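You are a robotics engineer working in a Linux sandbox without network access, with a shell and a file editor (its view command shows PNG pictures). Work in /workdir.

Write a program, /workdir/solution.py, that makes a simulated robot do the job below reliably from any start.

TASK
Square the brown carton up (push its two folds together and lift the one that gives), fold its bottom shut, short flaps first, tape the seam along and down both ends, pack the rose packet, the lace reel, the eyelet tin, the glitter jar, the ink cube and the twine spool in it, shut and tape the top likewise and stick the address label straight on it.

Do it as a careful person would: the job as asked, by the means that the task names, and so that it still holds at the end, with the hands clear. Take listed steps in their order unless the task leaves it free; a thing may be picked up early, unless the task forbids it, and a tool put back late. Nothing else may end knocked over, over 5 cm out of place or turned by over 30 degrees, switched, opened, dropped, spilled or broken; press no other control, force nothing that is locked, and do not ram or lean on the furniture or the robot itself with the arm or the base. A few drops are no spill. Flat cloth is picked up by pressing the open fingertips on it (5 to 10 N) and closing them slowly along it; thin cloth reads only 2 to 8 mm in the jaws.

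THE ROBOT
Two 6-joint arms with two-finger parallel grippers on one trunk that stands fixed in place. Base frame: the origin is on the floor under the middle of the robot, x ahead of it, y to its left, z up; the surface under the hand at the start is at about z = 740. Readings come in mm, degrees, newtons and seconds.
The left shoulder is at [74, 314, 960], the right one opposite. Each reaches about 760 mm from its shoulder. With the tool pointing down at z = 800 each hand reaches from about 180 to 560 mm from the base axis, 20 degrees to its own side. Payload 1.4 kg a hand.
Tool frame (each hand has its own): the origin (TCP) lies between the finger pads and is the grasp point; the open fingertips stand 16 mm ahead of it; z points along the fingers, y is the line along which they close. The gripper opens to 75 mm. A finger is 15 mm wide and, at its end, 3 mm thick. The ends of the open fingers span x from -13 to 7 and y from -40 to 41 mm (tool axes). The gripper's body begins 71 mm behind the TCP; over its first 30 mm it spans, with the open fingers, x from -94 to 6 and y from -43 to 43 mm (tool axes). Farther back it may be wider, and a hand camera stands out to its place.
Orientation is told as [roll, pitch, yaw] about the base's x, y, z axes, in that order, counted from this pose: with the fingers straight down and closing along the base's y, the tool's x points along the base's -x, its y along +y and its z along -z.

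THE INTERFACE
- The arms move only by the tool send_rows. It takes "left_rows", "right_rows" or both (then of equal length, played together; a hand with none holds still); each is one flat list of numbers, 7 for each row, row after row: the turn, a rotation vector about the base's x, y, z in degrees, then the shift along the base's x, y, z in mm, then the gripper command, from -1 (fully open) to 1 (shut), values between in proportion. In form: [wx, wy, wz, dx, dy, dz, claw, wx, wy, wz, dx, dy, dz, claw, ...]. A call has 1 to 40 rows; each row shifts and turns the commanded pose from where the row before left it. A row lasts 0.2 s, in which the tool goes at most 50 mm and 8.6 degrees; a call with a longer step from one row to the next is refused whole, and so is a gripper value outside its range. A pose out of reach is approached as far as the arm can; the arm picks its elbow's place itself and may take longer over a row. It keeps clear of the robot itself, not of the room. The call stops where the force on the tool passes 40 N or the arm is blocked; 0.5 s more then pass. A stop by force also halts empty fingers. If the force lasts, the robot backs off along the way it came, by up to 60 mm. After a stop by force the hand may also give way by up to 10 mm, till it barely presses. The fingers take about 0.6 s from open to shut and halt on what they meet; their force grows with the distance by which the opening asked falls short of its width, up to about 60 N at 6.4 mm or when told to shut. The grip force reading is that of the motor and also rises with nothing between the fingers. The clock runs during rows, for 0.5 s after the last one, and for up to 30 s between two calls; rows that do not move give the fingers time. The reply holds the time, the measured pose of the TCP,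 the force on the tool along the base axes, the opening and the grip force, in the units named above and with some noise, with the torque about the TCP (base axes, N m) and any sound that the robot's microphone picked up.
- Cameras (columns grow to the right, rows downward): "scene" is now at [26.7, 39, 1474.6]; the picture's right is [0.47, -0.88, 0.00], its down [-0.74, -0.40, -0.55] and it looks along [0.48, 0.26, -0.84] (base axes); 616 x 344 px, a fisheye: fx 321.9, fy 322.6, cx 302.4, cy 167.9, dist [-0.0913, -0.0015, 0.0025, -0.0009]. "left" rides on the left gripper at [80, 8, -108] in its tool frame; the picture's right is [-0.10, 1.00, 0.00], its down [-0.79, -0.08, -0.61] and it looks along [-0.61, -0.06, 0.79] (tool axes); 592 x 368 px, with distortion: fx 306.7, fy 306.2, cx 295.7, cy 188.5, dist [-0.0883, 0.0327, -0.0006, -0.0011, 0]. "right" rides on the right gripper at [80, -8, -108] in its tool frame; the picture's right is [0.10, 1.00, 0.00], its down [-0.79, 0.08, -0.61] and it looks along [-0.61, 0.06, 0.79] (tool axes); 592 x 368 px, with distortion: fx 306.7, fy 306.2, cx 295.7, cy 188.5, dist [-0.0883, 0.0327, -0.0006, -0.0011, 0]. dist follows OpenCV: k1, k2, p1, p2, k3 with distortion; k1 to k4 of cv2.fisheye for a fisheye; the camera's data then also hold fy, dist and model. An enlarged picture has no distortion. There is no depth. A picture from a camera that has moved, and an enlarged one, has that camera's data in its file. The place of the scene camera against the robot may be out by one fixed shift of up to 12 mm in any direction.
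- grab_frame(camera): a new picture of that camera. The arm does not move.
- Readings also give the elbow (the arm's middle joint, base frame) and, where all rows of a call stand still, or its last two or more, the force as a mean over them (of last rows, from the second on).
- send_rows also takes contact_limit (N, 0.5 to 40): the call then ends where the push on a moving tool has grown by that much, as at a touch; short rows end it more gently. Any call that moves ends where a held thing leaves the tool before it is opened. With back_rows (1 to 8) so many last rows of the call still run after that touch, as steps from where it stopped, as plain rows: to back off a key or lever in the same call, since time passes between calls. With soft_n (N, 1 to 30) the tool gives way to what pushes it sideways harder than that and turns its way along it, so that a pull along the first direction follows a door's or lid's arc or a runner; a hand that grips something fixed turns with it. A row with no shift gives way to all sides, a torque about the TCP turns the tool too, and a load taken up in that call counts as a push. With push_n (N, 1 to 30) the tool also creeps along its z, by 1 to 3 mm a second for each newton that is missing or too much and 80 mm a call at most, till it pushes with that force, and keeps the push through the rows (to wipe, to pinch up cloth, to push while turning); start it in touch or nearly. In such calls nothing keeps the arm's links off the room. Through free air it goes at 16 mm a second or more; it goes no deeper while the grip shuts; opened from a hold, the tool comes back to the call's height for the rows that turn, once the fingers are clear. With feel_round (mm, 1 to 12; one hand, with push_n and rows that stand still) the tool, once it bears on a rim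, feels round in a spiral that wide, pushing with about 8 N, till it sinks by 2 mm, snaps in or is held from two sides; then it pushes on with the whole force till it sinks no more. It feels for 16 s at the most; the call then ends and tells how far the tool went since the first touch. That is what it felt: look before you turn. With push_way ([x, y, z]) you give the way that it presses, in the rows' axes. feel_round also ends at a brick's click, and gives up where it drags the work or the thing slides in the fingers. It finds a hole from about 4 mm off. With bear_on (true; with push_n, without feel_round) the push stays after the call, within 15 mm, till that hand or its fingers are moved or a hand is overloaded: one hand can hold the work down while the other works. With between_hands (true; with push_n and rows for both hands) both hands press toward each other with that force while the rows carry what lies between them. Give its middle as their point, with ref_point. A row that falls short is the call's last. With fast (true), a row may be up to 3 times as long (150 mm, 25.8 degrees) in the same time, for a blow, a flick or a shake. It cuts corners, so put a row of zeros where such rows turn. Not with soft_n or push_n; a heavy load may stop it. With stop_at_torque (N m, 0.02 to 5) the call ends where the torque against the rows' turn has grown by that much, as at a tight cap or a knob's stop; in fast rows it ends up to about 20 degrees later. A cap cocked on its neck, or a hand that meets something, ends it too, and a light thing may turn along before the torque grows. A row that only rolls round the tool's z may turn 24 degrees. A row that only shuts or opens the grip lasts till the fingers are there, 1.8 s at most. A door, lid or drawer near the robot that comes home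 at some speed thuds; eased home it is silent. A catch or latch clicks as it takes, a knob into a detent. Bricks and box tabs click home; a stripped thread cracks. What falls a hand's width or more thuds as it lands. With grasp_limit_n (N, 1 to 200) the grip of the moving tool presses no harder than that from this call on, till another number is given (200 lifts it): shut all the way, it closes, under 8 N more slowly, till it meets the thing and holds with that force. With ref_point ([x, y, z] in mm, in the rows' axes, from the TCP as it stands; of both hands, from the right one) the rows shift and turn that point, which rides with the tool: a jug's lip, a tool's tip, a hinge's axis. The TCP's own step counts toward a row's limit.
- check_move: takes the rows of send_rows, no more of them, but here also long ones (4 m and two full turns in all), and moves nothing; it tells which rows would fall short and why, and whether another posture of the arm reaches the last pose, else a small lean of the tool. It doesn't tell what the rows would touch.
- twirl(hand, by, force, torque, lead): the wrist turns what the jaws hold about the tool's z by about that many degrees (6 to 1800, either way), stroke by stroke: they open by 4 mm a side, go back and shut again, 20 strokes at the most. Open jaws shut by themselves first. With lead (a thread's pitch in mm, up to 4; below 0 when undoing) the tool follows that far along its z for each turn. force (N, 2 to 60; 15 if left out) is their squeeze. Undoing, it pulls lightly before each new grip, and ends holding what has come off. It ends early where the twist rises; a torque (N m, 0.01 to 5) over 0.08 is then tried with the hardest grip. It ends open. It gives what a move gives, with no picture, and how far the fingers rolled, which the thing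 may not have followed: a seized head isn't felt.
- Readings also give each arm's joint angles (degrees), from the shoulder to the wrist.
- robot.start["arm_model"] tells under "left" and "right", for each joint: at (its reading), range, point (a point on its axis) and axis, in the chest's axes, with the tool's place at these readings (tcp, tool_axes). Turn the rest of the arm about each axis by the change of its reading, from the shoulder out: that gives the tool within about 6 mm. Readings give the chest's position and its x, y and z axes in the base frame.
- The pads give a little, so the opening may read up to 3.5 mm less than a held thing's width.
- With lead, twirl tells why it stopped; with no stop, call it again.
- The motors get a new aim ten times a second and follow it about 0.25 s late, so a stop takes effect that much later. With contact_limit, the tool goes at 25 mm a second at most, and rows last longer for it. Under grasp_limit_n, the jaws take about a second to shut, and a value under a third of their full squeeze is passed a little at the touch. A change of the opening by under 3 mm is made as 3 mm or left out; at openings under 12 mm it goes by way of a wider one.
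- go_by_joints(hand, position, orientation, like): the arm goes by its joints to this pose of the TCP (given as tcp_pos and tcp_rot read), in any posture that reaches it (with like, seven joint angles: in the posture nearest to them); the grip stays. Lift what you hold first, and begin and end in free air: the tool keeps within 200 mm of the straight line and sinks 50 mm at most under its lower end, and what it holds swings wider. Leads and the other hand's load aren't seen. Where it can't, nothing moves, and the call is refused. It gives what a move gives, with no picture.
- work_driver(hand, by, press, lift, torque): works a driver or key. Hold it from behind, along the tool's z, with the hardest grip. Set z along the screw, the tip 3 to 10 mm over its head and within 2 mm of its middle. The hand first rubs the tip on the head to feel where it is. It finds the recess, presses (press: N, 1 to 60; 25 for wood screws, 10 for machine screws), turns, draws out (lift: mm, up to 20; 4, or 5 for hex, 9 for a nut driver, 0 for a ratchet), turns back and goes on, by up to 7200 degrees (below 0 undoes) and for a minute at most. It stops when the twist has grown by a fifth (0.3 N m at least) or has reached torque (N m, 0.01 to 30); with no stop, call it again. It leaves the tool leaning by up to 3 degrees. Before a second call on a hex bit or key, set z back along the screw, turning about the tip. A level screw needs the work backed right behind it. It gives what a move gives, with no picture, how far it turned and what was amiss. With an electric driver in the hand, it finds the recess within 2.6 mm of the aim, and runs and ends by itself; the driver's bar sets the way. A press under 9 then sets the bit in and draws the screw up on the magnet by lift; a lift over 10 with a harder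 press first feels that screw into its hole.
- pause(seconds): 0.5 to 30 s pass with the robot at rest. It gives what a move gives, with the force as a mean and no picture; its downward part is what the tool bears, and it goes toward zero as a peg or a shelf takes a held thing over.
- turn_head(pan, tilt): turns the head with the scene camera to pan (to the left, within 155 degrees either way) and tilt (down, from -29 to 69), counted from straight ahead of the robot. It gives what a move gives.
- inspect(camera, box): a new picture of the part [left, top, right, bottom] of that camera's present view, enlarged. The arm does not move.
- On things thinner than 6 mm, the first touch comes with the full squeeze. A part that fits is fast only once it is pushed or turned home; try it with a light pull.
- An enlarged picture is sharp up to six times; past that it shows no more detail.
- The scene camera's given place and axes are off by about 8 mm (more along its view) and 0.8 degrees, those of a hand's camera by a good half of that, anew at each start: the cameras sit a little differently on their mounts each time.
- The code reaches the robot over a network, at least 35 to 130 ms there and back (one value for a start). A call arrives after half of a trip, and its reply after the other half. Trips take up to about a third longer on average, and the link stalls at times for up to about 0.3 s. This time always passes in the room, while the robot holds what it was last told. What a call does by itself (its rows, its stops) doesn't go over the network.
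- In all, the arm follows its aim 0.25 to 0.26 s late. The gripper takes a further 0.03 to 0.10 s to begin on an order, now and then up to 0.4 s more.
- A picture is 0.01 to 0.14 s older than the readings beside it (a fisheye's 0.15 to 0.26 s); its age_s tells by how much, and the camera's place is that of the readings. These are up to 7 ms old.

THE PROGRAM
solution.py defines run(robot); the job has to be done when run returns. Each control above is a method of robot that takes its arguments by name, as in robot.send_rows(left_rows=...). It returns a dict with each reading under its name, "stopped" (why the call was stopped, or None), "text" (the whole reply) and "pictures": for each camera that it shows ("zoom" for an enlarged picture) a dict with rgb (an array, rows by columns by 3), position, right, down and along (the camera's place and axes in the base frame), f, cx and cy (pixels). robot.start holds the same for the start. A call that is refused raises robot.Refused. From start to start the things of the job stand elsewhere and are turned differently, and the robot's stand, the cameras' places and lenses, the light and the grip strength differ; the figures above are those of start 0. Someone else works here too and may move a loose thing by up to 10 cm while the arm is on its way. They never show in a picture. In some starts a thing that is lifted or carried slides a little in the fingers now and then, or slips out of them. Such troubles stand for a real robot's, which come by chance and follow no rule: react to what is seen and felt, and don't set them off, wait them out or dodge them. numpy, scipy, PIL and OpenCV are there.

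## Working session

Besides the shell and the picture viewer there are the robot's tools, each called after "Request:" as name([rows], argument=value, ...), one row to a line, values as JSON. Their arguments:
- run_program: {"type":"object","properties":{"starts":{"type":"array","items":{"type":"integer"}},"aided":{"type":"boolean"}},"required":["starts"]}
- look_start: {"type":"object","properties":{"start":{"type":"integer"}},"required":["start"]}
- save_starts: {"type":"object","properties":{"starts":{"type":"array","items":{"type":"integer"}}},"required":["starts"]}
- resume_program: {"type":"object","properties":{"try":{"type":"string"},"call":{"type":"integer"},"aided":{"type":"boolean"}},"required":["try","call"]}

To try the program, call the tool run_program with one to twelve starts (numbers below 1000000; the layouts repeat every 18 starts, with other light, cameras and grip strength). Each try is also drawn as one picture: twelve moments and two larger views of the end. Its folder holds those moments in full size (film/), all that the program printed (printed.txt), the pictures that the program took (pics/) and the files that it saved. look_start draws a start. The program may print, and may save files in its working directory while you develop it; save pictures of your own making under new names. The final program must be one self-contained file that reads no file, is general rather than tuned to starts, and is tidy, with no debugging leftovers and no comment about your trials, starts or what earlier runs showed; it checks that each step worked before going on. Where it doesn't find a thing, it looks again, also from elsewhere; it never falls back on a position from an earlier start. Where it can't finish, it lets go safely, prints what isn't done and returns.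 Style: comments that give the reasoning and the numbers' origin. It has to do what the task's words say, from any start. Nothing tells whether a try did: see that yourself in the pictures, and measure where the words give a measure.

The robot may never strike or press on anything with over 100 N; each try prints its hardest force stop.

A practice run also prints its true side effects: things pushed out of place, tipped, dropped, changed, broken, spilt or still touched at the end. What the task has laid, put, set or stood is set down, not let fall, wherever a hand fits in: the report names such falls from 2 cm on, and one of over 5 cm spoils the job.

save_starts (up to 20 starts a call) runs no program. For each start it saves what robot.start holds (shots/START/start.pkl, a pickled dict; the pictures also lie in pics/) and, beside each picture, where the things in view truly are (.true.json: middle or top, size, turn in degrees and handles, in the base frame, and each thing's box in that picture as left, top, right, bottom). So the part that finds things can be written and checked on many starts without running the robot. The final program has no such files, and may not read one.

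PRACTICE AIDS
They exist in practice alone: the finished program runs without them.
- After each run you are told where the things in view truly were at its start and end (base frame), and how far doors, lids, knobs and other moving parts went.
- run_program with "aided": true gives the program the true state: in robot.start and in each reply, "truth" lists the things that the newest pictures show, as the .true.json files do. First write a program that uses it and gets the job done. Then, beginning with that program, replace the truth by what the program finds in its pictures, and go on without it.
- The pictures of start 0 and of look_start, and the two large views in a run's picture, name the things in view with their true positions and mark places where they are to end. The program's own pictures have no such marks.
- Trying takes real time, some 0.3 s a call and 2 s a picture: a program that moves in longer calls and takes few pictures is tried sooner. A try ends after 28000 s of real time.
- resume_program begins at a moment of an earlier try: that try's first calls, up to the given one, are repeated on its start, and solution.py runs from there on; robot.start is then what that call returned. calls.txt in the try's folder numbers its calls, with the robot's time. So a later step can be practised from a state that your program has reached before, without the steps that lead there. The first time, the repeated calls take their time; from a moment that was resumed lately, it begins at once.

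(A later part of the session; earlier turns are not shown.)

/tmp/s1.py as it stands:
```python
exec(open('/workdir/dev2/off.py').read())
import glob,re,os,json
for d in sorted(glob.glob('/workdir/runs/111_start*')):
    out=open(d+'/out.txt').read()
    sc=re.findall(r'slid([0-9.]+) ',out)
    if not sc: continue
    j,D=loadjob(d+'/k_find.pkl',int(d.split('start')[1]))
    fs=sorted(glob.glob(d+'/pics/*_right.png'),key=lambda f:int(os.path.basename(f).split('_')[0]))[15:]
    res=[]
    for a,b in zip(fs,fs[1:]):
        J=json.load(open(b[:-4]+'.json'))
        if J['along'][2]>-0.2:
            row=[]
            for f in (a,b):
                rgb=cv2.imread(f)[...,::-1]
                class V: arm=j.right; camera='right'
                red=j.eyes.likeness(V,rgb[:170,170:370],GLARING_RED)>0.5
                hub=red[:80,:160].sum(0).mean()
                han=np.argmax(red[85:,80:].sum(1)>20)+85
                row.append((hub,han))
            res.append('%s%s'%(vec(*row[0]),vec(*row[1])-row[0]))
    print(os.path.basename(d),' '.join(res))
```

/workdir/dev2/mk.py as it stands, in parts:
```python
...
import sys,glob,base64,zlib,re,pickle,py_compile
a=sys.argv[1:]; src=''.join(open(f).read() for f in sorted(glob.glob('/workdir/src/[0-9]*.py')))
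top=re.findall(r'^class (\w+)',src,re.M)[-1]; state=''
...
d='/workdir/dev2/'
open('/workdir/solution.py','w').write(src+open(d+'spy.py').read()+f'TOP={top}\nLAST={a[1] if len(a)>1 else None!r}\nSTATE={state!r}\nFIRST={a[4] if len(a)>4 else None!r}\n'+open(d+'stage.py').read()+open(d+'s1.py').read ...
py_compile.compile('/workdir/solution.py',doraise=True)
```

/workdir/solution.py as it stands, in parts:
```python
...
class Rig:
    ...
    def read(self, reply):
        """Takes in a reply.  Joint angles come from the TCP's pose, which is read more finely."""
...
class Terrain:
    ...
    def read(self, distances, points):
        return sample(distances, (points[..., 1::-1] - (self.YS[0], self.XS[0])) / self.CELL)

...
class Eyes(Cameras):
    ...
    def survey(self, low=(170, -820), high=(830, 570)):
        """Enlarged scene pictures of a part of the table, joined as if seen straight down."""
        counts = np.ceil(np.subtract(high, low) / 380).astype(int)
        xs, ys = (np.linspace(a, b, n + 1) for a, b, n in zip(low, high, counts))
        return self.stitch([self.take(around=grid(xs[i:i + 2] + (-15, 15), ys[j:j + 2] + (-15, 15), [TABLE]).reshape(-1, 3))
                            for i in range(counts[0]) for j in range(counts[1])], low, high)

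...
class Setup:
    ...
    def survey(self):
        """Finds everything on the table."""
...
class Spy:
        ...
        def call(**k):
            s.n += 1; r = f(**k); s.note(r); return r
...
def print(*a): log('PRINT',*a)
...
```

```bash
cd /workdir/src; grep -n "self\.score\|self\.seen\|self\.found\|self\.views\|self\.view\b\|def mark\|def rolled\|def packed\|self\.rolled(\|self\.packed(" *.py; grep -n -B1 "self.mark(" *.py | grep -v "self.mark\|^--" | grep ":$" ; cat 04_view.py 06_eyes.py; sed -n 1,266p 07_things.py
```

```text
07_things.py:204:        self.score = score
07_things.py:240:        self.found = found
07_things.py:297:        self.score, self.seen = good.mean(), (view, pixels, good)
08_setup.py:82:        self.views = views
08_setup.py:91:        view = self.view = eyes.survey()
10_flat.py:295:    def mark(self, word):
12_tape.py:274:            self.rolled(grip, u, z, slope, (round(push @ place.u), round(push[2])), drift.ravel())
12_tape.py:337:    def rolled(self, *a):
13_pack.py:177:            self.packed(thing, view, found)
13_pack.py:208:    def packed(self, *a):


# ------------------------------------------------------------------------------- pictures

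def sample(image, pixels):
    flat = np.clip(pixels.reshape(-1, 2), -9999, 9999).astype(np.float32)
    padded = np.resize(flat, (1 + len(flat) // 1000, 1000, 2))       # remap wants a small grid
    values = cv2.remap(image, padded, None, cv2.INTER_LINEAR, borderMode=cv2.BORDER_REPLICATE)
    return values.reshape(-1, *image.shape[2:])[:len(flat)].reshape(pixels.shape[:-1] + image.shape[2:])


def hue(rgb):
    """Logarithms of red to green and of green to blue, which shade leaves alone, and of green."""
    logs = np.log(rgb.astype(np.float32) + 4)
    return np.concatenate([logs[..., :2] - logs[..., 1:], logs[..., 1:2]], -1)


def fit(residuals, values, spreads, scale, start=None, rounds=3):
    """Robust Gauss-Newton.  Values are drawn to `start` (or zero) as their spreads allow."""
    start = np.zeros(len(values)) if start is None else start
    for _ in range(rounds):
        r = residuals(values)
        slopes = np.array([(residuals(values + 1e-3 * nudge) - r) / 1e-3
                           for nudge in np.diag(spreads)]).T
        weights = 1 / (1 + (r / scale)**2)**2 / scale**2
        values = values - spreads * np.linalg.solve(
            slopes.T @ (slopes * weights[:, None]) + np.eye(len(values)),
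            slopes.T @ (weights * r) + (values - start) / spreads)
    return values


class View:
    """A picture with its camera's lens and pose (axes: right, down, along)."""

    def __init__(self, picture):
        self.rgb = np.asarray(picture["rgb"])
        self.position = vec(*picture["position"])
        u, _, v = np.linalg.svd(np.c_[picture["right"], picture["down"], picture["along"]])
        self.axes = u @ v
        self.focal = vec(picture["f"], picture.get("fy", picture["f"]))
        self.middle = vec(picture["cx"], picture["cy"])
        self.fisheye = picture.get("model") == "fisheye"
        self.bends = np.array(picture.get("dist", [0] * 5), float)
        self.size = vec(*self.rgb.shape[1::-1])

    def moved(self, rotation, shift):
        """The same picture after the camera's pose has been put through a rigid motion."""
        view = copy.copy(self)
        view.position, view.axes = rotation @ self.position + shift, rotation @ self.axes
        return view

    def nudged(self, values):
        """The same picture with the camera shifted, and turned where it stands."""
        view = copy.copy(self)
        view.position, view.axes = self.position + values[:3], spin(values[3:]) @ self.axes
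        return view

    def pixels(self, points):
        local = (points - self.position) @ self.axes
        depth = np.maximum(local[..., 2], 0.4 * norm(local))   # keeps far-out points off the picture
        x, y, k = local[..., 0] / depth, local[..., 1] / depth, self.bends
        r2 = x * x + y * y
        if self.fisheye:
            t = np.arctan(np.sqrt(r2))
            gain = t * np.polyval([k[3], k[2], k[1], k[0], 1], t * t) / (np.sqrt(r2) + 1e-12)
            x, y = x * gain, y * gain
        else:
            gain = np.polyval([k[4], k[1], k[0], 1], r2)
            x, y = (x * gain + 2 * k[2] * x * y + k[3] * (r2 + 2 * x * x),
                    y * gain + 2 * k[3] * x * y + k[2] * (r2 + 2 * y * y))
        return np.stack([x, y], -1) * self.focal + self.middle

    def rays(self, pixels):
        points = ((np.asarray(pixels, float) - self.middle) / self.focal).reshape(-1, 1, 2)
        if self.fisheye:
            points = cv2.fisheye.undistortPoints(points, np.eye(3), self.bends)
        elif self.bends.any():
            points = cv2.undistortPointsIter(points, np.eye(3), self.bends, None, None, (3, 20, 1e-7))
        return unit(np.c_[points.reshape(-1, 2), np.ones(len(points))] @ self.axes.T)

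    def shows(self, points, border=5):
        pixels = self.pixels(points)
        ahead = unit(points - self.position) @ self.axes[:, 2] > 0.45
        return ahead & ((pixels > border) & (pixels < self.size - 1 - border)).all(-1)


# -------------------------------------------------------------------------------- cameras

HEAD = dict(pan=-4, tilt=60)          # the fisheye then takes in the whole table
CARTON_TINT = vec(0.39, 0.17)         # of the board, less that of the table in the same picture
TIP_CORNERS = vec((5.7, -39.6, 0), (5.7, 39.6, 0))     # of the open fingers, on the camera's side


def flat_outline(eye=vec(0, 0, 5000)):
    """Points (u, v, z) round the flat carton as seen from `eye`, and their outward normals."""
    fold = WIDTH - LENGTH / 2                           # where the two upper walls meet
    far, long, short = LENGTH / 2 + WIDTH, LONG_WALL / 2 + FLAP, SHORT_WALL / 2 + FLAP
    low, high = TABLE + 2 * BOARD, TABLE + 13.5         # the layers gape by 2 degrees
    left, right = -LENGTH / 2 + FLAP_SLIT, far - FLAP_SLIT
    lines = [((-LENGTH / 2, -42, low), (-LENGTH / 2, 42, low), -EX), ((far, -45, high), (far, 45, high), EX)]
    for s in (-1, 1):
        lines += [((fold + 8, s * long, high), (right - 5, s * long, high), s * EY),
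                  ((right, s * 58, high), (right, s * (long - 5), high), EX),
                  ((left, s * 55, low), (left, s * (short - 5), low), -EX),
                  ((left, s * short, low), (fold - 8, s * short, high), s * EY)]
    points, normals = [], []
    for a, b, normal in lines:
        for point in np.linspace(a, b, int(norm(vec(*a) - b) / 8))[1:]:
            # On the left half the long flap below sticks out, unless the short one hides it.
            below = vec(point[0], normal[1] * long, TABLE + BOARD)
            spread = [(p - eye) @ normal / (eye[2] - p[2]) for p in (point, below)]
            points.append(below if normal[1] and point[0] < fold and spread[1] > spread[0] else point)
            normals.append(normal)
    return np.array(points), np.array(normals)


def outline_misses(view, place, edges):
    """Pixels by which the model's outline misses the edges that were found."""
    outline, found, across = edges
    return ((view.pixels(place.centre + outline @ place.axes.T) - found) * across).sum(1)


def across_edges(view, points, tangents, normals):
    """Where model edge points fall in a picture, and the outward direction there."""
    pixels = view.pixels(points)
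    along = unit(view.pixels(points + tangents) - pixels + 1e-9)
    across = along[:, ::-1] * vec(-1, 1)
    outward = ((view.pixels(points + normals) - pixels) * across).sum(1)
    return pixels, across * np.where(outward < 0, -1, 1)[:, None]


def profiles(image, pixels, across, steps):
    """The image along short lines across edges, each the mean of three such lines."""
    lines = pixels[:, None] + steps[:, None] * across[:, None]
    along = (across[:, ::-1] * vec(-1, 1))[:, None]
    return sum(sample(image, lines + k * along) for k in (-1.5, 0, 1.5)) / 3


def steepest(slopes, steps, reach):
    """Offset and height of the highest peak of each row, favouring those near the middle."""
    best = np.clip(np.argmax(slopes * np.exp(-(steps / reach)**2 / 2), 1), 1, len(steps) - 2)
    a, b, c = (slopes[np.arange(len(best)), best + k] for k in (-1, 0, 1))
    part = np.clip((a - c) / (2 * np.minimum(a - 2 * b + c, -1e-6)), -1, 1)
    return steps[best] + part * (steps[1] - steps[0]), b


class Cameras:
    """Takes pictures and puts them in their true places; finds those places to begin with."""

    def __init__(self, rig):
        self.rig = rig
        self.errors = {name: np.zeros(6) for name in ("scene", "left", "right")}   # shift, turn
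        self.table_hues = {}
        self.latest = {}              # each camera's last whole picture, for aiming zooms

    def take(self, arm=None, around=None):
        """A picture from the scene camera or a hand's, enlarged round some points if given."""
        name, robot = arm.name if arm else "scene", self.rig.robot
        if around is None or arm or name not in self.latest:
            self.latest[name] = self.register(robot.grab_frame(camera=name)["pictures"][name], arm)
        whole = self.corrected(self.latest[name])
        if around is None:
            return whole
        pixels = whole.pixels(np.array(around))
        low = np.clip(pixels.min(0), 0, whole.size - 30)
        high = np.clip(pixels.max(0), low + 29, whole.size - 1)
        box = [int(side) for side in (*low, *high)]
        return self.corrected(self.register(robot.inspect(camera=name, box=box)["pictures"]["zoom"], arm))

    def register(self, picture, arm):
        view = View(picture)
        view.camera, view.arm = arm.name if arm else "scene", arm
        view.as_read = view.position, view.axes
        if arm:
            view.reading, view.load = arm.reading, arm.load
            view.tool = arm.chain(arm.reading, as_read=True)[:2]
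        return view

    def corrected(self, view):
        view, error = copy.copy(view), self.errors[view.camera]
        position, axes = view.as_read
        if view.arm is None:
            view.position, view.axes = position + error[:3], spin(error[3:]) @ axes
        else:
            arm, (read_tip, read_axes) = view.arm, view.tool
            tip, tool = arm.chain(view.reading + arm.error(view.load))[:2]
            view.position = tip + tool @ (read_axes.T @ (position - read_tip) + error[:3])
            view.axes = tool @ spin(error[3:]) @ read_axes.T @ axes
        return view

    def learn_table(self, views, points):
        """The table is the greenest thing that many of these points on it show."""
        hues = np.concatenate([hue(sample(view.rgb, view.pixels(points[view.shows(points)]))) for view in views])
        self.table_hues[views[0].camera] = np.median(hues[hues[:, 0] < np.percentile(hues[:, 0], 25) + 0.06], 0)

    def hues(self, view, rgb):
        """Hues in which the table is zero, so that a camera's colour cast and gain drop out."""
        return hue(rgb) - self.table_hues[view.camera]

    def is_table(self, view, rgb):
        return norm(self.hues(view, rgb)[..., :2]) < 0.12

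    def is_board(self, view, rgb):
        return norm(self.hues(view, rgb)[..., :2] - CARTON_TINT) < 0.2

    def plan_view(self, view, xs, ys, z=TABLE):
        """The picture laid out on a level plane: rows follow xs, columns ys."""
        points = grid(xs, ys, [z])[:, :, 0]
        return sample(view.rgb, view.pixels(points)) * view.shows(points, 1)[..., None]

    def find_flat_carton(self):
        """Slides and turns a rectangle over the board-coloured part of the table."""
        view = self.take()
        xs, ys = np.arange(0, 900, 4.0), np.arange(-800, 700, 4.0)
        if "scene" not in self.table_hues:
            spots = grid(np.arange(300, 620, 10), np.arange(-500, 360, 10), [TABLE])
            self.learn_table([view], spots.reshape(-1, 3))
        board = self.is_board(view, self.plan_view(view, xs, ys, TABLE + 8))
        cells = grid(np.arange(-280, 281, 4), np.arange(-280, 281, 4))
        half = vec(LENGTH + WIDTH, LONG_WALL + 2 * FLAP) / 2
        best = (0, None)
        for yaw in range(-178, 0, 2):                   # the bottom flaps face the robot
            beyond = (np.abs(cells @ Place(ZERO, yaw).axes[:2, :2]) - half).max(-1)
            pattern = np.select([beyond < 0, beyond < 25], [1, -1]) / (beyond < 0).sum()
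            scores = cv2.filter2D(board.astype(np.float32), -1, pattern.astype(np.float32),
                                  borderType=cv2.BORDER_CONSTANT)
            i, j = np.unravel_index(scores.argmax(), scores.shape)
            if scores[i, j] > best[0]:
                best = scores[i, j], Place(vec(xs[i], ys[j], 0) - heading(yaw) * WIDTH / 2, yaw)
        if best[0] < 0.6:
            raise Trouble("no flat carton is to be seen")
        return best[1]

    def flat_edges(self, view, place, reach):
        """Outline points of the flat carton, the pixels where they show, and the normals there."""
        outline, normals = flat_outline((view.position - place.centre) @ place.axes)
        points, normals = place.centre + outline @ place.axes.T, normals @ place.axes.T
        pixels, across = across_edges(view, points, np.cross(normals, EZ), normals)
        steps = np.arange(-reach - 2, reach + 2.1, 0.5)
        colours = profiles(view.rgb.astype(np.float32), pixels, across, steps)
        brown = colours[..., 0] - np.exp(self.table_hues[view.camera][0]) * colours[..., 1]
        offsets, _ = steepest(-gaussian_filter1d(brown, 2, order=1), steps, reach)
        found = pixels + offsets[:, None] * across
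        sides = profiles(view.rgb.astype(np.float32), found, across, vec(-4, 7))
        good = (view.shows(points, 10) & (np.abs(offsets) < reach)
                & self.is_board(view, sides[:, 0]) & self.is_table(view, sides[:, 1]))
        return outline[good], found[good], across[good]

    def viewpoints(self, arm, place, count):
        """Postures, as unlike as can be, in which a hand's camera sees much of the flat carton."""
        lens = self.register(self.rig.robot.start["pictures"][arm.name], None)
        start_tip, start_axes = read_pose(self.rig.robot.start, arm)
        start_tip = start_tip + TIP_AHEAD * start_axes[:, 2]
        outline, normals = flat_outline()
        outline = place.centre + outline @ place.axes.T
        random = np.random.default_rng(1)
        postures = random.uniform((-20, -20, 40, -10, 35, -105), (85, 70, 150, 80, 145, 105), (20000, 6))
        tips, axes = arm.chain(postures)[:2]
        near = (axes[:, 2, 2] < -0.4) & (tips[:, 2] < 1020) & (tips[:, 0] > 220) & (tips[:, 2] > 840)
        postures, tips, axes = postures[near], tips[near], axes[near]
        usable = []
        for i in np.flatnonzero(self.rig.gap(arm, postures, FULL_OPEN) > 25):
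            rotation = axes[i] @ start_axes.T
            view = lens.moved(rotation, tips[i] - rotation @ start_tip)
            seen = (view.shows(outline, 25) & (view.pixels(outline)[:, 1] < 175)    # above the fingers
                    & (norm(outline - view.position) < 520))
            if min((seen & (np.abs(normals[:, k]) > 0.5)).sum() for k in (0, 1)) >= 16:
                usable.append(postures[i])
        if len(usable) < count:
            raise Trouble(f"the {arm.name} hand's camera gets no view of the carton")
        usable, weights = np.array(usable), vec(1, 1, 1, 1, 1, 0.6)
        chosen, tour = [usable.mean(0)], [arm.joints]
        while len(chosen) <= count:
            apart = norm((usable[:, None] - chosen) * weights).min(1)
< truncated lines 285-371 >
...0.55, -0.29, 0.08), (0.18, 0.14, 0.45))
GOLD = vec((0.45, 0.65, -0.25), (0.25, 0.33, 0.70))
PURPLE = vec((0.57, -0.80, -0.60), (0.33, 0.40, 1.00))
GLARING_PURPLE = vec((0.40, -0.62, -0.30), (0.30, 0.38, 1.00))
WOOD = vec((0.41, 0.25, 0.07), (0.14, 0.15, 0.40))
RED = vec((1.25, -0.08, -0.90), (0.42, 0.25, 0.90))
GLARING_RED = vec((1.05, -0.08, -0.70), (0.50, 0.21, 1.10))
ORANGE = vec((0.64, 0.80, -0.30), (0.22, 0.40, 1.00))
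BOARD_COLOUR = vec((0.42, 0.21, -0.50), (0.20, 0.19, 3.00))
BLACK = vec((0.20, -0.15, -1.50), (0.25, 0.20, 0.75))


class Patch:
    """A level disc (size: radius) or rectangle (size: half sides) of one colour on a thing."""

    def __init__(self, colour, height, size, centre=(0, 0), hole=None):
        self.colour, self.height, self.size, self.centre, self.hole = colour, height, size, centre, hole
        self.radius = norm(vec(*centre)) + norm(np.atleast_1d(size))

    def pattern(self, cells, cell):
        """Weights that score 1 where the patch has its colour and a 4 mm rim round it has not."""
        def beyond(size):
            return norm(cells - self.centre) - size if np.isscalar(size) else (np.abs(cells - self.centre) - size).max(-1)

        outward = beyond(self.size)
        if self.hole is not None:
            outward = np.maximum(outward, -beyond(self.hole))
        inside = np.clip(0.5 - outward / cell, 0, 1)
        rim = np.clip(0.5 - (outward - 4) / cell, 0, 1) - inside
        inside *= 0.1 + np.exp(np.minimum(outward, 0) / 4)        # the edge tells most about the place
        return (inside / inside.sum() - rim / rim.sum()).astype(np.float32)


class Thing:
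    """Something to be found and handled.

    It looks the same when turned by `symmetry` (0 if round).  A match has to score `least`,
    which is about two thirds of what it scores in plain view.  A hand's camera looks for the
    patches `close_up`, if there are any.
    """

    def __init__(self, name, size, symmetry, least, patches, close_up=None):
        self.name, self.size, self.symmetry = name, vec(*size), symmetry
        self.least, self.patches, self.close_up = least, patches, close_up or patches
        self.hard_to_see = self.fallen = False
        self.least_room = 1           # that a grasp must leave; it grows when the hand has met something
        self.radius = norm(self.size[:2]) / 2 if symmetry else size[0] / 2
        self.height = size[2]
        self.place = None

    def outline(self, place):
        """Points round its foot."""
        square = vec(*[point for point in itertools.product((-1, 0, 1), (-1, 0, 1), [0]) if any(point)])
        return place(0, 0, TABLE + 10) + (square if self.symmetry else unit(square)) * self.size / 2 @ place.axes.T

    def blocks(self, place=None):
        """A box round it, or two crossed ones for a round thing."""
        place, half = place or self.place, self.size / 2
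        if self.symmetry:
            return [Block(place(0, 0, TABLE + half[2]), place.axes, half)]
        return [Block(place(0, 0, TABLE + half[2]), turn(EZ, yaw), half * (0.95, 0.5, 1)) for yaw in (0, 60, 120)]


ROLLER, ROLLER_RADIUS = vec(234, -33, 0), 12.5
GUN_MIDDLE, GUN_WEIGHT = vec(125, 10, -5), 4.8


class Gun(Thing):
    """The tape gun.  Its frame: the handle's middle, u toward the roller, z up as it lies on its plate.

    After a fall it may rest otherwise, turned about its handle by `rolled`.  On its reel it
    rocks over either onto its nose, which counts as -90, or onto its handle, which counts as 270.
    """

    rolled = 0

    def blocks(self, place=None):
        origin, axes = self.resting(place or self.place, self.rolled)
        parts = ((3, 0, 65, 13), (127, 28, 50, 50), (205, -16, 42, 32), (52, 38, 18, 28))
        return [Block(origin + axes @ vec(u, v, 0), axes, (a, b, 29)) for u, v, a, b in parts]

    @staticmethod
    @functools.lru_cache
    def body():
        """Points that fill it, and for each whether it is red (1), orange (2) or neither (3)."""
        points = grid(np.arange(-62, 247, 2.5), np.arange(-46, 81, 2.5), np.linspace(-29, 29, 24)).reshape(-1, 3)
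        (u, v, z), reel = points.T, norm(points[:, :2] - (127, 27.5))
        plate = (z < -26) & (u > 50) & (v < np.minimum(35, 170 - 0.85 * u)) & (v > -15 - 0.11 * u) & (u < 236)
        tape = (reel < 52) | ((np.abs(v - 300 + 1.45 * u) < 4) & (u > 165) & (u < 222))
        parts = np.select([plate | (norm(points[:, :2] - ROLLER[:2]) < ROLLER_RADIUS),
                           (reel < 36) | ((u < 62) & (np.abs(v) < 11.5) & (np.abs(z) < 15)), tape & (np.abs(z) < 24)], [3, 1, 2])
        return points[parts > 0], parts[parts > 0]

    @staticmethod
    @functools.lru_cache
    def settled(rolled):
        """Its handle's height and its axes at the slope that brings its centre of gravity lowest."""
        options = turn(EY, np.arange(-25, 55 if rolled <= 180 else 0, 0.5)) @ turn(EX, rolled)
        heights = -(Gun.body()[0] @ options[:, 2].T).min(0)
        best = np.argmin(heights + options[:, 2] @ GUN_MIDDLE)
        return heights[best], options[best]

    @staticmethod
    def resting(place, rolled):
        height, axes = Gun.settled(rolled)
        return place(0, 0, TABLE + height), place.axes @ axes


def things_of_the_job():
    """Sizes and marks as measured in pictures."""
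    return (
        Thing("rose packet", (85, 52, 34), 180, 0.45,
              [Patch(WHITE, 34, (37, 21)), Patch(TEAL, 34, (42.5, 26), hole=(37, 21))]),
        Thing("lace reel", (54, 54, 26), 0, 0.57, [Patch(WHITE, 26, 17.5), Patch(PINK, 26, 27, hole=17.5)]),
        Thing("eyelet tin", (52, 52, 26), 0, 0.6, [Patch(PALE, 26, 25.5)]),
        Thing("ink cube", (50, 50, 24), 90, 0.28, [Patch(PURPLE, 24, (25, 25)), Patch(PURPLE, 2, (25, 25))],
              [Patch(GLARING_PURPLE, 24, (25, 25)), Patch(GLARING_PURPLE, 2, (25, 25))]),
        Thing("glitter jar", (45, 45, 39), 0, 0.52, [Patch(WHITE, 40, 16), Patch(GOLD, 40, 22.5, hole=16)],
              [Patch(PALE, 40, 16), Patch(GOLD, 40, 22.5, hole=16)]),
        Thing("twine spool", (46, 46, 38), 0, 0.65, [Patch(WOOD, 38, 23)]),
        Gun("tape gun", (307, 125, 58), 360, 0.45,
            [Patch(RED, 57, 36, (127, 27.5)), Patch(BLACK, 55, 12.5, (233, -33)), Patch(RED, 42, (62, 12), (3, 0))],
            [Patch(GLARING_RED, 57, 36, (127, 27.5)), Patch(GLARING_RED, 42, (62, 12), (3, 0))]),
        Thing("address label", (114, 76, 75), 180, 0.55, [Patch(WHITE, 75, (57, 38))]))


class Terrain:
    """Where the table ends and where it holds things that are none of the job's."""

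    XS, YS, CELL = np.arange(120, 880, 4), np.arange(-860, 620, 4), 4
    HEIGHT = TABLE + 62               # of the stapler, the tallest of those near the work

    def __init__(self, eyes, survey, known):
        points = grid(self.XS, self.YS, [TABLE])[:, :, 0]
        bare = eyes.is_table(survey, eyes.plan_view(survey, self.XS, self.YS)).astype(np.uint8)
        table = np.zeros_like(bare)
        cv2.fillConvexPoly(table, cv2.convexHull(cv2.findNonZero(cv2.morphologyEx(bare, cv2.MORPH_OPEN, np.ones((7, 7))))), 1)
        for block in known:
            grown = Block(block.centre, block.axes, block.half + 8)
            bare |= np.isfinite(grown.entry(survey.position, points - survey.position))
        others = cv2.morphologyEx((1 - bare) & (table | (points[..., 0] > 620)), cv2.MORPH_OPEN, np.ones((4, 4)))
        self.to_edge, self.to_others = (self.CELL * (cv2.distanceTransform(free, cv2.DIST_L2, 5) - 0.5)
                                        for free in (table, 1 - others))
        self.near_edge = float(points[:, np.abs(self.YS + 50) < 200][table[:, np.abs(self.YS + 50) < 200] > 0, 0].min())

    def read(self, distances, points):
        return sample(distances, (points[..., 1::-1] - (self.YS[0], self.XS[0])) / self.CELL)

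    def distance(self, points):
        return np.hypot(np.maximum(self.read(self.to_others, points), 0), np.maximum(points[..., 2] - self.HEIGHT, 0))


class Eyes(Cameras):
    """Finds things in pictures."""

    def likeness(self, view, rgb, colour):
        spread = colour[1] * ((1.25, 1.25, 2.2) if view.arm else 1)         # a hand shades what it looks at
        red, blue, green = self.table_hues[view.camera] + colour[0]
        lit = 1.2 * np.exp(green + vec(red, 0, -blue))                      # in strong light it washes out
        misses = self.hues(view, rgb) - colour[0]
        miss = np.minimum(*[(((misses - shift) / spread)**2).sum(-1) for shift in (0, hue(np.minimum(lit, 255)) - hue(lit))])
        return (1 / (1 + miss**3)).astype(np.float32)

    def match(self, view, thing, centre, reach, cell, yaws, base=TABLE, taken=()):
        """Lays each patch's plane out flat and slides the patch over it: best score and place."""
        patches = thing.close_up if view.arm else thing.patches
        span = int(max(patch.radius for patch in patches) / cell) + int(6 / cell)
        ticks = [np.arange(-n - span, n + span + 1) * cell for n in (np.ones(2) * reach / cell).astype(int)]
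        xs, ys = centre[0] + ticks[0], centre[1] + ticks[1]
        cells = grid(*[np.arange(-span, span + 1) * cell] * 2)
        letters = np.ones((1 + 2 * int(1.6 / cell),) * 2)         # closing wipes out the print
        maps = [cv2.morphologyEx(self.likeness(view, self.plan_view(view, xs, ys, base + patch.height), patch.colour),
                                 cv2.MORPH_CLOSE, letters) for patch in patches]
        spots = grid(xs[span:-span], ys[span:-span], [TABLE])[:, :, 0]
        free = np.ones(spots.shape[:2], bool)
        for block in taken:
            free &= block.distance(spots) > 10
        best = (-1, None)
        for yaw in yaws:
            own = cells @ Place(ZERO, yaw).axes[:2, :2]
            scores = free * np.mean([cv2.matchTemplate(image, patch.pattern(own, cell), cv2.TM_CCORR)
                                     for image, patch in zip(maps, patches)], 0)
            if scores.max() > best[0]:
                best = scores.max(), Place(spots[np.unravel_index(scores.argmax(), free.shape)], yaw)
        return best

    def find(self, view, thing, centre, reach, yaws=None, base=TABLE, taken=()):
        """A thing's place within `reach` of a point, coarsely and then finely; None if not there."""
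        size = max(patch.radius for patch in thing.patches)
        step = 200 / size if thing.symmetry else 0                # degrees that move its rim 3.5 mm
        low, high = yaws or (0, thing.symmetry)
        place = self.match(view, thing, centre, reach, 2, np.arange(low, high + 0.1, step or 1), base, taken)[1]
        for reach, cell, part in ((5, 1, 0.33), (2, 0.5, 0.1)):
            turns = np.unique(place.yaw + step * part * np.arange(-3, 4))
            score, place = self.match(view, thing, place.centre, reach, cell, turns, base)
        self.score = score
        return place if score > thing.least * (0.8 if view.arm else 1) else None

    def match_body(self, view, gun, rolled, centre, reach, cell, yaws, hiding):
        """Draws the gun as the camera would see it against the table, and slides that over the picture."""
        def on_table(points):
            return eye + (points - eye) * (eye[2] - TABLE) / (eye[2] - points[:, 2:])

        eye, (points, parts), span = view.position, gun.body(), int(380 / cell)
        ticks = np.arange(-int(reach / cell) - span, int(reach / cell) + span + 1) * cell
        xs, ys = centre[0] + ticks, centre[1] + ticks
        spots, rgb = grid(xs, ys, [TABLE])[:, :, 0], self.plan_view(view, xs, ys)
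        plain = np.isinf([block.entry(eye, spots - eye) for block in hiding]).all(0)
        image = np.stack([plain * self.likeness(view, rgb, colour) for colour in (RED, ORANGE)], -1)
        upward = np.argsort(points @ gun.settled(rolled)[1][2])             # what is higher is drawn later
        best = (-1, None)
        for yaw in yaws:
            origin, axes = gun.resting(Place(centre, yaw), rolled)
            cells = np.clip((on_table(origin + points[upward] @ axes.T) - centre) / cell, -span, span)
            rows, columns, _ = np.round(cells).astype(int).T + span
            drawn = np.zeros((2 * span + 1,) * 2, np.uint8)
            drawn[rows, columns] = parts[upward]
            near = cv2.dilate(drawn, np.ones((5, 5))) > 0
            pattern = np.stack([(2.0 * (drawn == k) - near) / (drawn == k).sum() / 2 for k in (1, 2)], -1)
            scores = cv2.matchTemplate(image, pattern.astype(np.float32), cv2.TM_CCORR)
            if scores.max() > best[0]:
                best = scores.max(), Place(spots[span:, span:][np.unravel_index(scores.argmax(), scores.shape)], yaw)
        return best

    def find_fallen_gun(self, view, gun, centre, hiding):
        """How far the gun is rolled over, and its place."""
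        found = []
        for rolled in (0, 90, 180, 270, -90):
            place = self.match_body(view, gun, rolled, centre, 340, 6, range(0, 360, 8), hiding)[1]
            found.append((*self.match_body(view, gun, rolled, place.centre, 30, 3, place.yaw + np.arange(-9, 10, 1.5), hiding), rolled))
        score, place, rolled = max(found, key=lambda match: match[0])
        self.found = found
        if score < 0.42:                                        # right poses score over 0.5, wrong ones up to 0.4
            raise Trouble("the tape gun is not to be seen")
        return rolled, place

    def contour(self, view, carton):
        """The carton's outline in a view: plate numbers, points in the plates' frames, and for each
        the way along the edge and the way out.  Only points that nothing hides or backs are kept."""
        plates, rows = carton.plates(), []
        for number, plate in enumerate(plates):
            eye = (view.position - plate.centre) @ plate.axes
            for along, out, side, face in itertools.product((0, 1), (0, 1), (-1, 1), (-1, 1)):
                if along != out and (eye[out] * side > plate.half[out]) != (eye[2] * face > plate.half[2]):
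                    count = int(plate.half[along] / 4)
                    points = np.zeros((count, 3)) + plate.half * (side * np.eye(3)[out] + face * EZ)
                    points[:, along] = np.linspace(4 - plate.half[along], plate.half[along] - 4, count)
                    rows += [np.r_[number, point, np.eye(3)[along], side * np.eye(3)[out] + face * EZ] for point in points]
        rows = np.array(rows)
        points, tangents, normals = on_plates(plates, rows)
        pixels, across = across_edges(view, points, tangents, 0.3 * normals)
        rays = view.rays(pixels + 2 * across)
        clear = np.isinf([plate.entry(view.position, view.rays(pixels + k * across)) for plate in plates for k in (2, 7)]).all(0)
        for arm in self.rig.arms:
            centres, radii = arm.balls(arm.joints)
            clear &= (norm(np.cross(rays[:, None], centres - view.position)) > radii + 6).all(1)
        return rows[clear & view.shows(points, 8)]
```

```bash
cd /workdir; ls; ls src dev2; wc -l src/*; grep -n "self.mark\|def mark\|rolled(\|packed(\|self.score\|self.found\|self.seen\|self.views\|self.view " src/*.py
```

```text
__pycache__
dev
dev2
pics
runs
shots
solution.py
src
start0
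dev2:
10_flat_before_ledge.py.txt
10_flat_ledge.py.txt
S
c1.py
c2.py
c3.py
c4.py
c5.py
c6.py
c7.py
c8.py
d1.py
d2.py
e.py
ed.py
k1.py
lay.py
lg
lib.py
mk.py
mk.sh
mkx.py
off.py
p1.py
p2.py
s1.py
s2.py
sim.py
sm
spy.py
stage.py
sv.py
t1.py
t2.py
t3.py
v.py
w1.py
w2.py
w3.py
w4.py
x1.py
x2.py
x3.py
x4.py

src:
01_head.py
02_arm.py
03_rig.py
04_view.py
05_carton.py
06_eyes.py
07_things.py
08_setup.py
09_handling.py
10_flat.py
11_fold.py
12_tape.py
13_pack.py
14_label.py
15_job.py
   131 src/01_head.py
   211 src/02_arm.py
   256 src/03_rig.py
    84 src/04_view.py
    83 src/05_carton.py
   268 src/06_eyes.py
   317 src/07_things.py
   108 src/08_setup.py
   265 src/09_handling.py
   296 src/10_flat.py
   208 src/11_fold.py
   338 src/12_tape.py
   209 src/13_pack.py
    78 src/14_label.py
    42 src/15_job.py
  2894 total
src/07_things.py:204:        self.score = score
src/07_things.py:240:        self.found = found
src/07_things.py:297:        self.score, self.seen = good.mean(), (view, pixels, good)
src/08_setup.py:82:        self.views = views
src/08_setup.py:91:        view = self.view = eyes.survey()
src/10_flat.py:154:        self.mark("pinned")
src/10_flat.py:162:            self.mark("lifted")
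src/10_flat.py:185:        self.mark("stop")
src/10_flat.py:192:        self.mark("push")
src/10_flat.py:242:        self.mark("bent")
src/10_flat.py:248:        self.mark("alone")
src/10_flat.py:251:        self.mark("held")
src/10_flat.py:254:        self.mark("freed")
src/10_flat.py:295:    def mark(self, word):
src/11_fold.py:51:        self.mark("pinched")
src/11_fold.py:92:        self.mark("begun")
src/11_fold.py:99:        self.mark("shorts")
src/11_fold.py:118:        self.mark("spread")
src/11_fold.py:165:        self.mark("longs")
src/11_fold.py:195:        self.mark("astride")
src/12_tape.py:274:            self.rolled(grip, u, z, slope, (round(push @ place.u), round(push[2])), drift.ravel())
src/12_tape.py:297:        self.mark("slid%.1f" % slid)
src/12_tape.py:311:        self.mark("half")
src/12_tape.py:327:        self.mark("near")
src/12_tape.py:334:        self.mark("taped")
src/12_tape.py:337:    def rolled(self, *a):
src/13_pack.py:52:        self.mark("turned")
src/13_pack.py:54:        self.mark("landed")
src/13_pack.py:131:        self.mark("set")
src/13_pack.py:165:        self.mark("pushed")
src/13_pack.py:177:            self.packed(thing, view, found)
src/13_pack.py:208:    def packed(self, *a):
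src/14_label.py:26:        self.mark("label")
src/14_label.py:73:            self.mark("dab")
```

```bash
cd /workdir; cat > dev2/tidy.py <<'EOF'
"""Joins src into solution.py without the development hooks."""
import glob, re, subprocess, sys
text = "\n\n\n".join(open(f).read().strip("\n") for f in sorted(glob.glob("/workdir/src/[0-9]*.py"))) + "\n"
text = re.sub(r"\n\n    def (mark|rolled|packed)\(self, [^)]*\):\n        pass", "", text)
text = re.sub(r"\n *self\.(mark|rolled|packed)\(.*", "", text)
for line in ("self.score = score", "self.found = found", "self.score, self.seen = good.mean(), (view, pixels, good)",
             "self.views = views"):
    text = re.sub(r"\n *" + re.escape(line) + r"(?=\n)", "", text)
text = text.replace("view = self.view = eyes.survey()", "view = eyes.survey()")
assert not re.search(r"self\.(mark|packed)\b|self\.rolled\(", text)
open("/workdir/solution.py", "w").write(text)
compile(text, "solution.py", "exec")
print(len(text.splitlines()), "lines")
subprocess.call([sys.executable, "-m", "pyflakes", "/workdir/solution.py"])
EOF
python3 dev2/tidy.py; cat dev2/mk.py; grep -n "self.score\|self.found\|self.seen\|self.views\|self.view\b" solution.py; cat src/15_job.py; cat dev2/s1.py
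```

```text
2855 lines
#!/usr/bin/env python3
"mk.py STAGES.py [last] [run checkpoint]: joins src and the harness into solution.py"
import sys,glob,base64,zlib,re,pickle,py_compile
a=sys.argv[1:]; src=''.join(open(f).read() for f in sorted(glob.glob('/workdir/src/[0-9]*.py')))
top=re.findall(r'^class (\w+)',src,re.M)[-1]; state=''
if len(a)>3:
    raw=open(f'/workdir/runs/{a[2]}/k_{a[3]}.pkl','rb').read(); state=base64.b64encode(zlib.compress(raw)).decode(); print('resume',a[2],'call',dict(pickle.loads(raw)[1])['n'])
d='/workdir/dev2/'
open('/workdir/solution.py','w').write(src+open(d+'spy.py').read()+f'TOP={top}\nLAST={a[1] if len(a)>1 else None!r}\nSTATE={state!r}\nFIRST={a[4] if len(a)>4 else None!r}\n'+open(d+'stage.py').read()+open(d+'s1.py').read()+(open(d+a[0]).read() if a[0]!='s1.py' else ''))
py_compile.compile('/workdir/solution.py',doraise=True)


# -------------------------------------------------------------------------------- the job

class Job(Labelling):
    """Puts the steps in order.  Each begins with a look, so it can be tried again."""

    def shut_and_tape(self, centre):
        for deepest in (158, 163, 166):
            self.attempt(self.bring, 90, self.carton.place.centre)
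            self.attempt(self.fold_shorts, deepest)
            self.attempt(self.bring, 180, centre)
            if self.attempt(self.tape_shut, centre, tries=5):
                return
        raise Trouble("the long flaps jam on the short ones")

    def steps(self):
        attempt = self.attempt
        return [("finding the things", lambda: (attempt(self.calibrate), attempt(self.survey))),
                ("making room", lambda: attempt(self.make_room)),
                ("squaring the carton up", lambda: attempt(self.erect, tries=4)),
                ("shutting and taping the bottom", lambda: self.shut_and_tape(self.work)),
                ("turning the carton over", lambda: attempt(self.turn_over)),
                *[(f"packing the {name}", functools.partial(attempt, self.pack, item))
                  for name in PLACES for item in self.items if item.name == name],
                # Farther left, the gun gets down the near end of the carton, which is lower now.
                ("shutting and taping the top", lambda: self.shut_and_tape(vec(WORK_X + 12, 28, 0))),
                ("putting the tape gun back", lambda: attempt(self.return_gun, tries=5)),
                ("sticking the label on", lambda: attempt(self.stick_label))]


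def run(robot):
    job = Job(robot)
    steps = job.steps()
    try:
        while steps:
            steps[0][1]()
            steps.pop(0)
        job.rig.park()
        print("The carton is packed, taped and labelled.")
    except (Trouble, robot.Refused, ValueError) as trouble:
        print(f"Giving up: {trouble}.  Not done: {', '.join(name for name, _ in steps)}.")
NAMES=['find','room','square','bottom','over','spool','packet','jar','cube','tin','reel','top','gun','label']
def show(j):
    j.rig.park(); c=j.carton; v=j.eyes.take(around=[c.place(a,b,z) for a in(-170,170) for b in(-130,130) for z in (TABLE,c.top)]); cv2.imwrite(f'z{j.rig.robot.n:03d}.png',v.rgb[...,::-1])
def run(robot):
    play(robot,lambda j:[(n,lambda j,f=f:f()) for n,(_,f) in zip(NAMES,j.steps())]+[('show',show)]+MORE)
MORE=[]
python3.13: No module named pyflakes
```

```bash
cd /workdir; cat > dev2/lint.py <<'EOF'
import ast, builtins, sys, symtable, re
src=open('/workdir/solution.py').read(); tree=ast.parse(src)
top=symtable.symtable(src,'s','exec'); g={s.get_name() for s in top.get_symbols() if s.is_assigned() or s.is_imported() or s.is_namespace()}|set(dir(builtins))
def walk(t):
    for s in t.get_symbols():
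        if s.is_global() and s.is_referenced() and s.get_name() not in g: print('undefined',s.get_name(),'in',t.get_name(),t.get_lineno())
        if t.get_type()=='function' or str(t.get_type()).endswith('FUNCTION'):
            if s.is_local() and s.is_assigned() and not s.is_referenced() and not s.get_name().startswith(('_','.')):
                if not any(s.get_name() in [x.get_name() for x in c.get_symbols()] for c in allkids(t)): print('unused local',s.get_name(),'in',t.get_name(),t.get_lineno())
    for c in t.get_children(): walk(c)
def allkids(t):
    for c in t.get_children():
        yield c; yield from allkids(c)
walk(top)
defs=[n.name for n in ast.walk(tree) if isinstance(n,(ast.FunctionDef,ast.ClassDef))]+[t.id for n in tree.body if isinstance(n,ast.Assign) for x in n.targets for t in ast.walk(x) if isinstance(t,ast.Name)]
for d in sorted(set(defs)):
    if not d.startswith('__') and d!='run' and len(re.findall(r'\b'+d+r'\b',src))<2: print('unused',d)
attrs={n.attr for n in ast.walk(tree) if isinstance(n,ast.Attribute) and isinstance(n.ctx,ast.Store)}
loads={n.attr for n in ast.walk(tree) if isinstance(n,ast.Attribute) and isinstance(n.ctx,ast.Load)}
print('stored, never read:',sorted(attrs-loads))
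selfloads={n.attr for n in ast.walk(tree) if isinstance(n,ast.Attribute) and isinstance(n.ctx,ast.Load) and isinstance(n.value,ast.Name) and n.value.id=='self'}
cls={t.id for c in ast.walk(tree) if isinstance(c,ast.ClassDef) for n in c.body if isinstance(n,ast.Assign) for x in n.targets for t in ast.walk(x) if isinstance(t,ast.Name)}
print('self.X never set:',sorted(selfloads-attrs-set(defs)-cls))
print('long lines',sum(len(l)>120 for l in src.splitlines()), max(map(len,src.splitlines())))
EOF
python3 dev2/lint.py; tail -5 solution.py
```

```text
unused local i in send 388
unused local first in send 388
unused local i in follow 425
unused local here in back_off 481
unused local radii in gaps 515
unused local before in travel 571
undefined self in top 730
unused local tipped in plates 733
unused local old in plates 733
unused local new in plates 733
unused local at in misses 1014
unused local origin in blocks 1118
unused local axes in blocks 1118
unused local spread in likeness 1197
unused local misses in likeness 1197
unused local letters in match 1205
unused local own in match 1205
unused local rgb in match_body 1239
unused local plain in match_body 1239
unused local near in match_body 1239
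unused local number in contour 1276
unused local xs in survey 1330
unused local ys in survey 1330
unused local u in calibrate 1406
unused local pitch in grasps 1508
unused local height in drag 1621
unused local pull in drag 1621
unused local width in plan_turn 1665
unused local lean in plan_turn 1665
unused local pivot in plan_turn 1665
unused local start in keep_out 1751
unused local lifting in stand_up 2034
unused local place in erect 2061
unused local hinge in on_shorts 2077
unused local lift in bring 2122
unused local outward in on_longs 2151
unused local hinge in on_longs 2151
unused local carton in see_longs 2166
unused local summit in quarter_turn 2558
unused local outward in way_in 2616
unused local touching in pushes 2671
unused local width in pushes 2671
stored, never read: []
self.X never set: []
long lines 44 153
            steps.pop(0)
        job.rig.park()
        print("The carton is packed, taped and labelled.")
    except (Trouble, robot.Refused, ValueError) as trouble:
        print(f"Giving up: {trouble}.  Not done: {', '.join(name for name, _ in steps)}.")
```

```bash
cd /workdir; sed -n 715,740p solution.py; cat src/08_setup.py
```

```text
        """Changed in x, y, yaw, the corner, the two short flaps and the two long ones."""
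        return self.but(place=self.place.moved(values), corner=self.corner + values[3],
                        short=tuple(self.short + values[4:6]), long=tuple(self.long + values[6:8]))

    @property
    def middle(self):
        """Height of the middle of the standing carton's walls."""
        return TABLE + LONG_WALL / 2 + (BOARD / 2 if self.shut_below else FLAP)

    @property
    def rim(self):
        """Height of the hinges of the upper long flaps."""
        return self.middle + LONG_WALL / 2

    @property
    def top(self):
        return self.rim + BOARD / 2

    def plates(self):
        u, v = self.place.u, self.place.v
        if self.lying:
            tube, side = -v, u * cos(self.corner) + EZ * sin(self.corner)
            first = self.place(-LENGTH / 2, 0, TABLE + BOARD)
        else:
            tube, side = EZ, u * cos(self.corner) + v * sin(self.corner)
            first = self.place(0, 0, self.middle) - u * LENGTH / 2 - side * WIDTH / 2


# ---------------------------------------------------------------------------- getting ready

class Setup:
    """What the robot knows of the table, and how it comes to know it."""

    def __init__(self, robot):
        self.rig = Rig(robot)
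        self.eyes = Eyes(self.rig)
        self.left, self.right = self.rig.arms
        *self.items, self.gun, self.label = things_of_the_job()
        self.carton = None

    def attempt(self, step, *args, tries=3):
        """Does a step; if it fails, gets the hands clear and tries again."""
        for left in reversed(range(tries)):
            try:
                return step(*args)
            except (Trouble, self.rig.robot.Refused, ValueError) as trouble:       # the last from a fit to an empty picture
                print(f"At {self.rig.reply['clock']:.0f} s: {trouble}.")
                self.withdraw()
                if not left:
                    raise

    def withdraw(self):
        """Lets go of what they grip, backs both hands off, puts back what they carry, and parks them."""
        rig = self.rig
        rig.wait(2)                                             # jaws that have lost something shut by then
        for arm in rig.arms[::-1]:                              # the left hand tends to be the one that holds
            if arm.put_back and arm.width < 15:
                arm.held.fallen = True
                arm.release()
            if not arm.put_back and arm.width > arm.jaws + 1.5:
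                rig.grip(arm, min(arm.width + 32, FULL_OPEN))
            rig.back_off(arm)
            self.unload(arm)
        for arm in rig.arms * 2:                                # one may have to wait for the other
            if self.unload(arm):
                with contextlib.suppress(Trouble):
                    rig.park(arm)

    def unload(self, arm):
        """Puts back what a hand carries; tells whether it is empty then."""
        with contextlib.suppress(Trouble):
            if arm.put_back:
                arm.put_back()
        return not arm.put_back

    def note(self, thing, place):
        """Remembers where a thing lies, or with None that it has left the table."""
        thing.place, thing.fallen = place, False
        self.rig.obstacles[thing.name] = thing.blocks() if place else []

    def note_carton(self, carton):
        self.carton = carton
        self.rig.obstacles["carton"] = carton.plates()

    def calibrate(self):
        """Both hands look at the flat carton from many postures; that shows their errors."""
        rig, eyes = self.rig, self.eyes
        rig.park()
        rig.read(rig.robot.turn_head(**HEAD))
        eyes.latest.clear()
        rig.obstacles["back"] = [Block(vec(900, 0, 900), np.eye(3), (340, 900, 300))]
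        place = eyes.find_flat_carton()
        halves = [[place(u + a, b, TABLE) for a in (-135, 135) for b in (-165, 165)] for u in (-15, 185)]
        views = [eyes.take(around=half) for half in halves]
        outline, normals = flat_outline()
        beside = place.centre + ((outline + 25 * normals) * (1, 1, 0) + TABLE * EZ) @ place.axes.T
        for arm in rig.arms:
            for joints in eyes.viewpoints(arm, place, 15):
                try:
                    rig.travel(arm, Aim(*arm.chain(joints)[:2]), FULL_OPEN)
                except Trouble:
                    continue                                    # one view less does no harm
                views.append(eyes.take(arm))
            rig.park(arm)
            eyes.learn_table([view for view in views if view.arm is arm], beside)
        if place.off(eyes.find_flat_carton())[0] > 8:
            raise Trouble("the carton was moved while the cameras looked at it")
        self.views = views
        self.note_carton(Carton(eyes.calibrate(views, place), lying=True, corner=2))
        for arm in rig.arms:
            rig.forget_aim(arm, told=arm.told)

    def survey(self):
        """Finds everything on the table."""
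        rig, eyes = self.rig, self.eyes
        rig.park()
        view = self.view = eyes.survey()
        known = self.carton.plates()
        searches = [(self.gun, vec(390, -500, 0), (220, 260), (-45, 55)), (self.label, vec(650, -280, 0), (190, 240), None)]
        for thing, centre, reach, yaws in searches + [(item, vec(470, 70, 0), (290, 420), None) for item in self.items]:
            self.note(thing, eyes.find(view, thing, centre, reach, yaws, taken=known))
            if thing.place is None:
                raise Trouble(f"the {thing.name} is not to be seen")
            if thing is not self.label:
                known += thing.blocks()
        feeder = self.feeder()
        rig.obstacles["feeder"] = [Block(feeder(25, 0, TABLE + 36), feeder.axes, (61, 63, 36))]
        rig.terrain = Terrain(eyes, view, known + rig.obstacles["feeder"])
        # The instruction card leans back from 485 mm behind the table's near edge.
        rig.obstacles["back"] = [Block(vec(rig.terrain.near_edge + 700, 0, 880), np.eye(3), (200, 900, 140))]

    def feeder(self):
        """The label's place, with u pointing into its feeder."""
        return Place(self.label.place.centre, wrap(self.label.place.yaw, 180))
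```

```bash
cd /workdir; python3 - <<'EOF'
import symtable
src=open('solution.py').read()
top=symtable.symtable(src,'s','exec')
def walk(t,path):
    if t.get_name()=='top' and t is not top: print(path,[ (s.get_name(),s.is_global()) for s in t.get_symbols()])
    for c in t.get_children(): walk(c,path+[c.get_name()])
walk(top,[])
EOF
```

```text
['Carton', 'top'] [('self', True), ('BOARD', True)]
```

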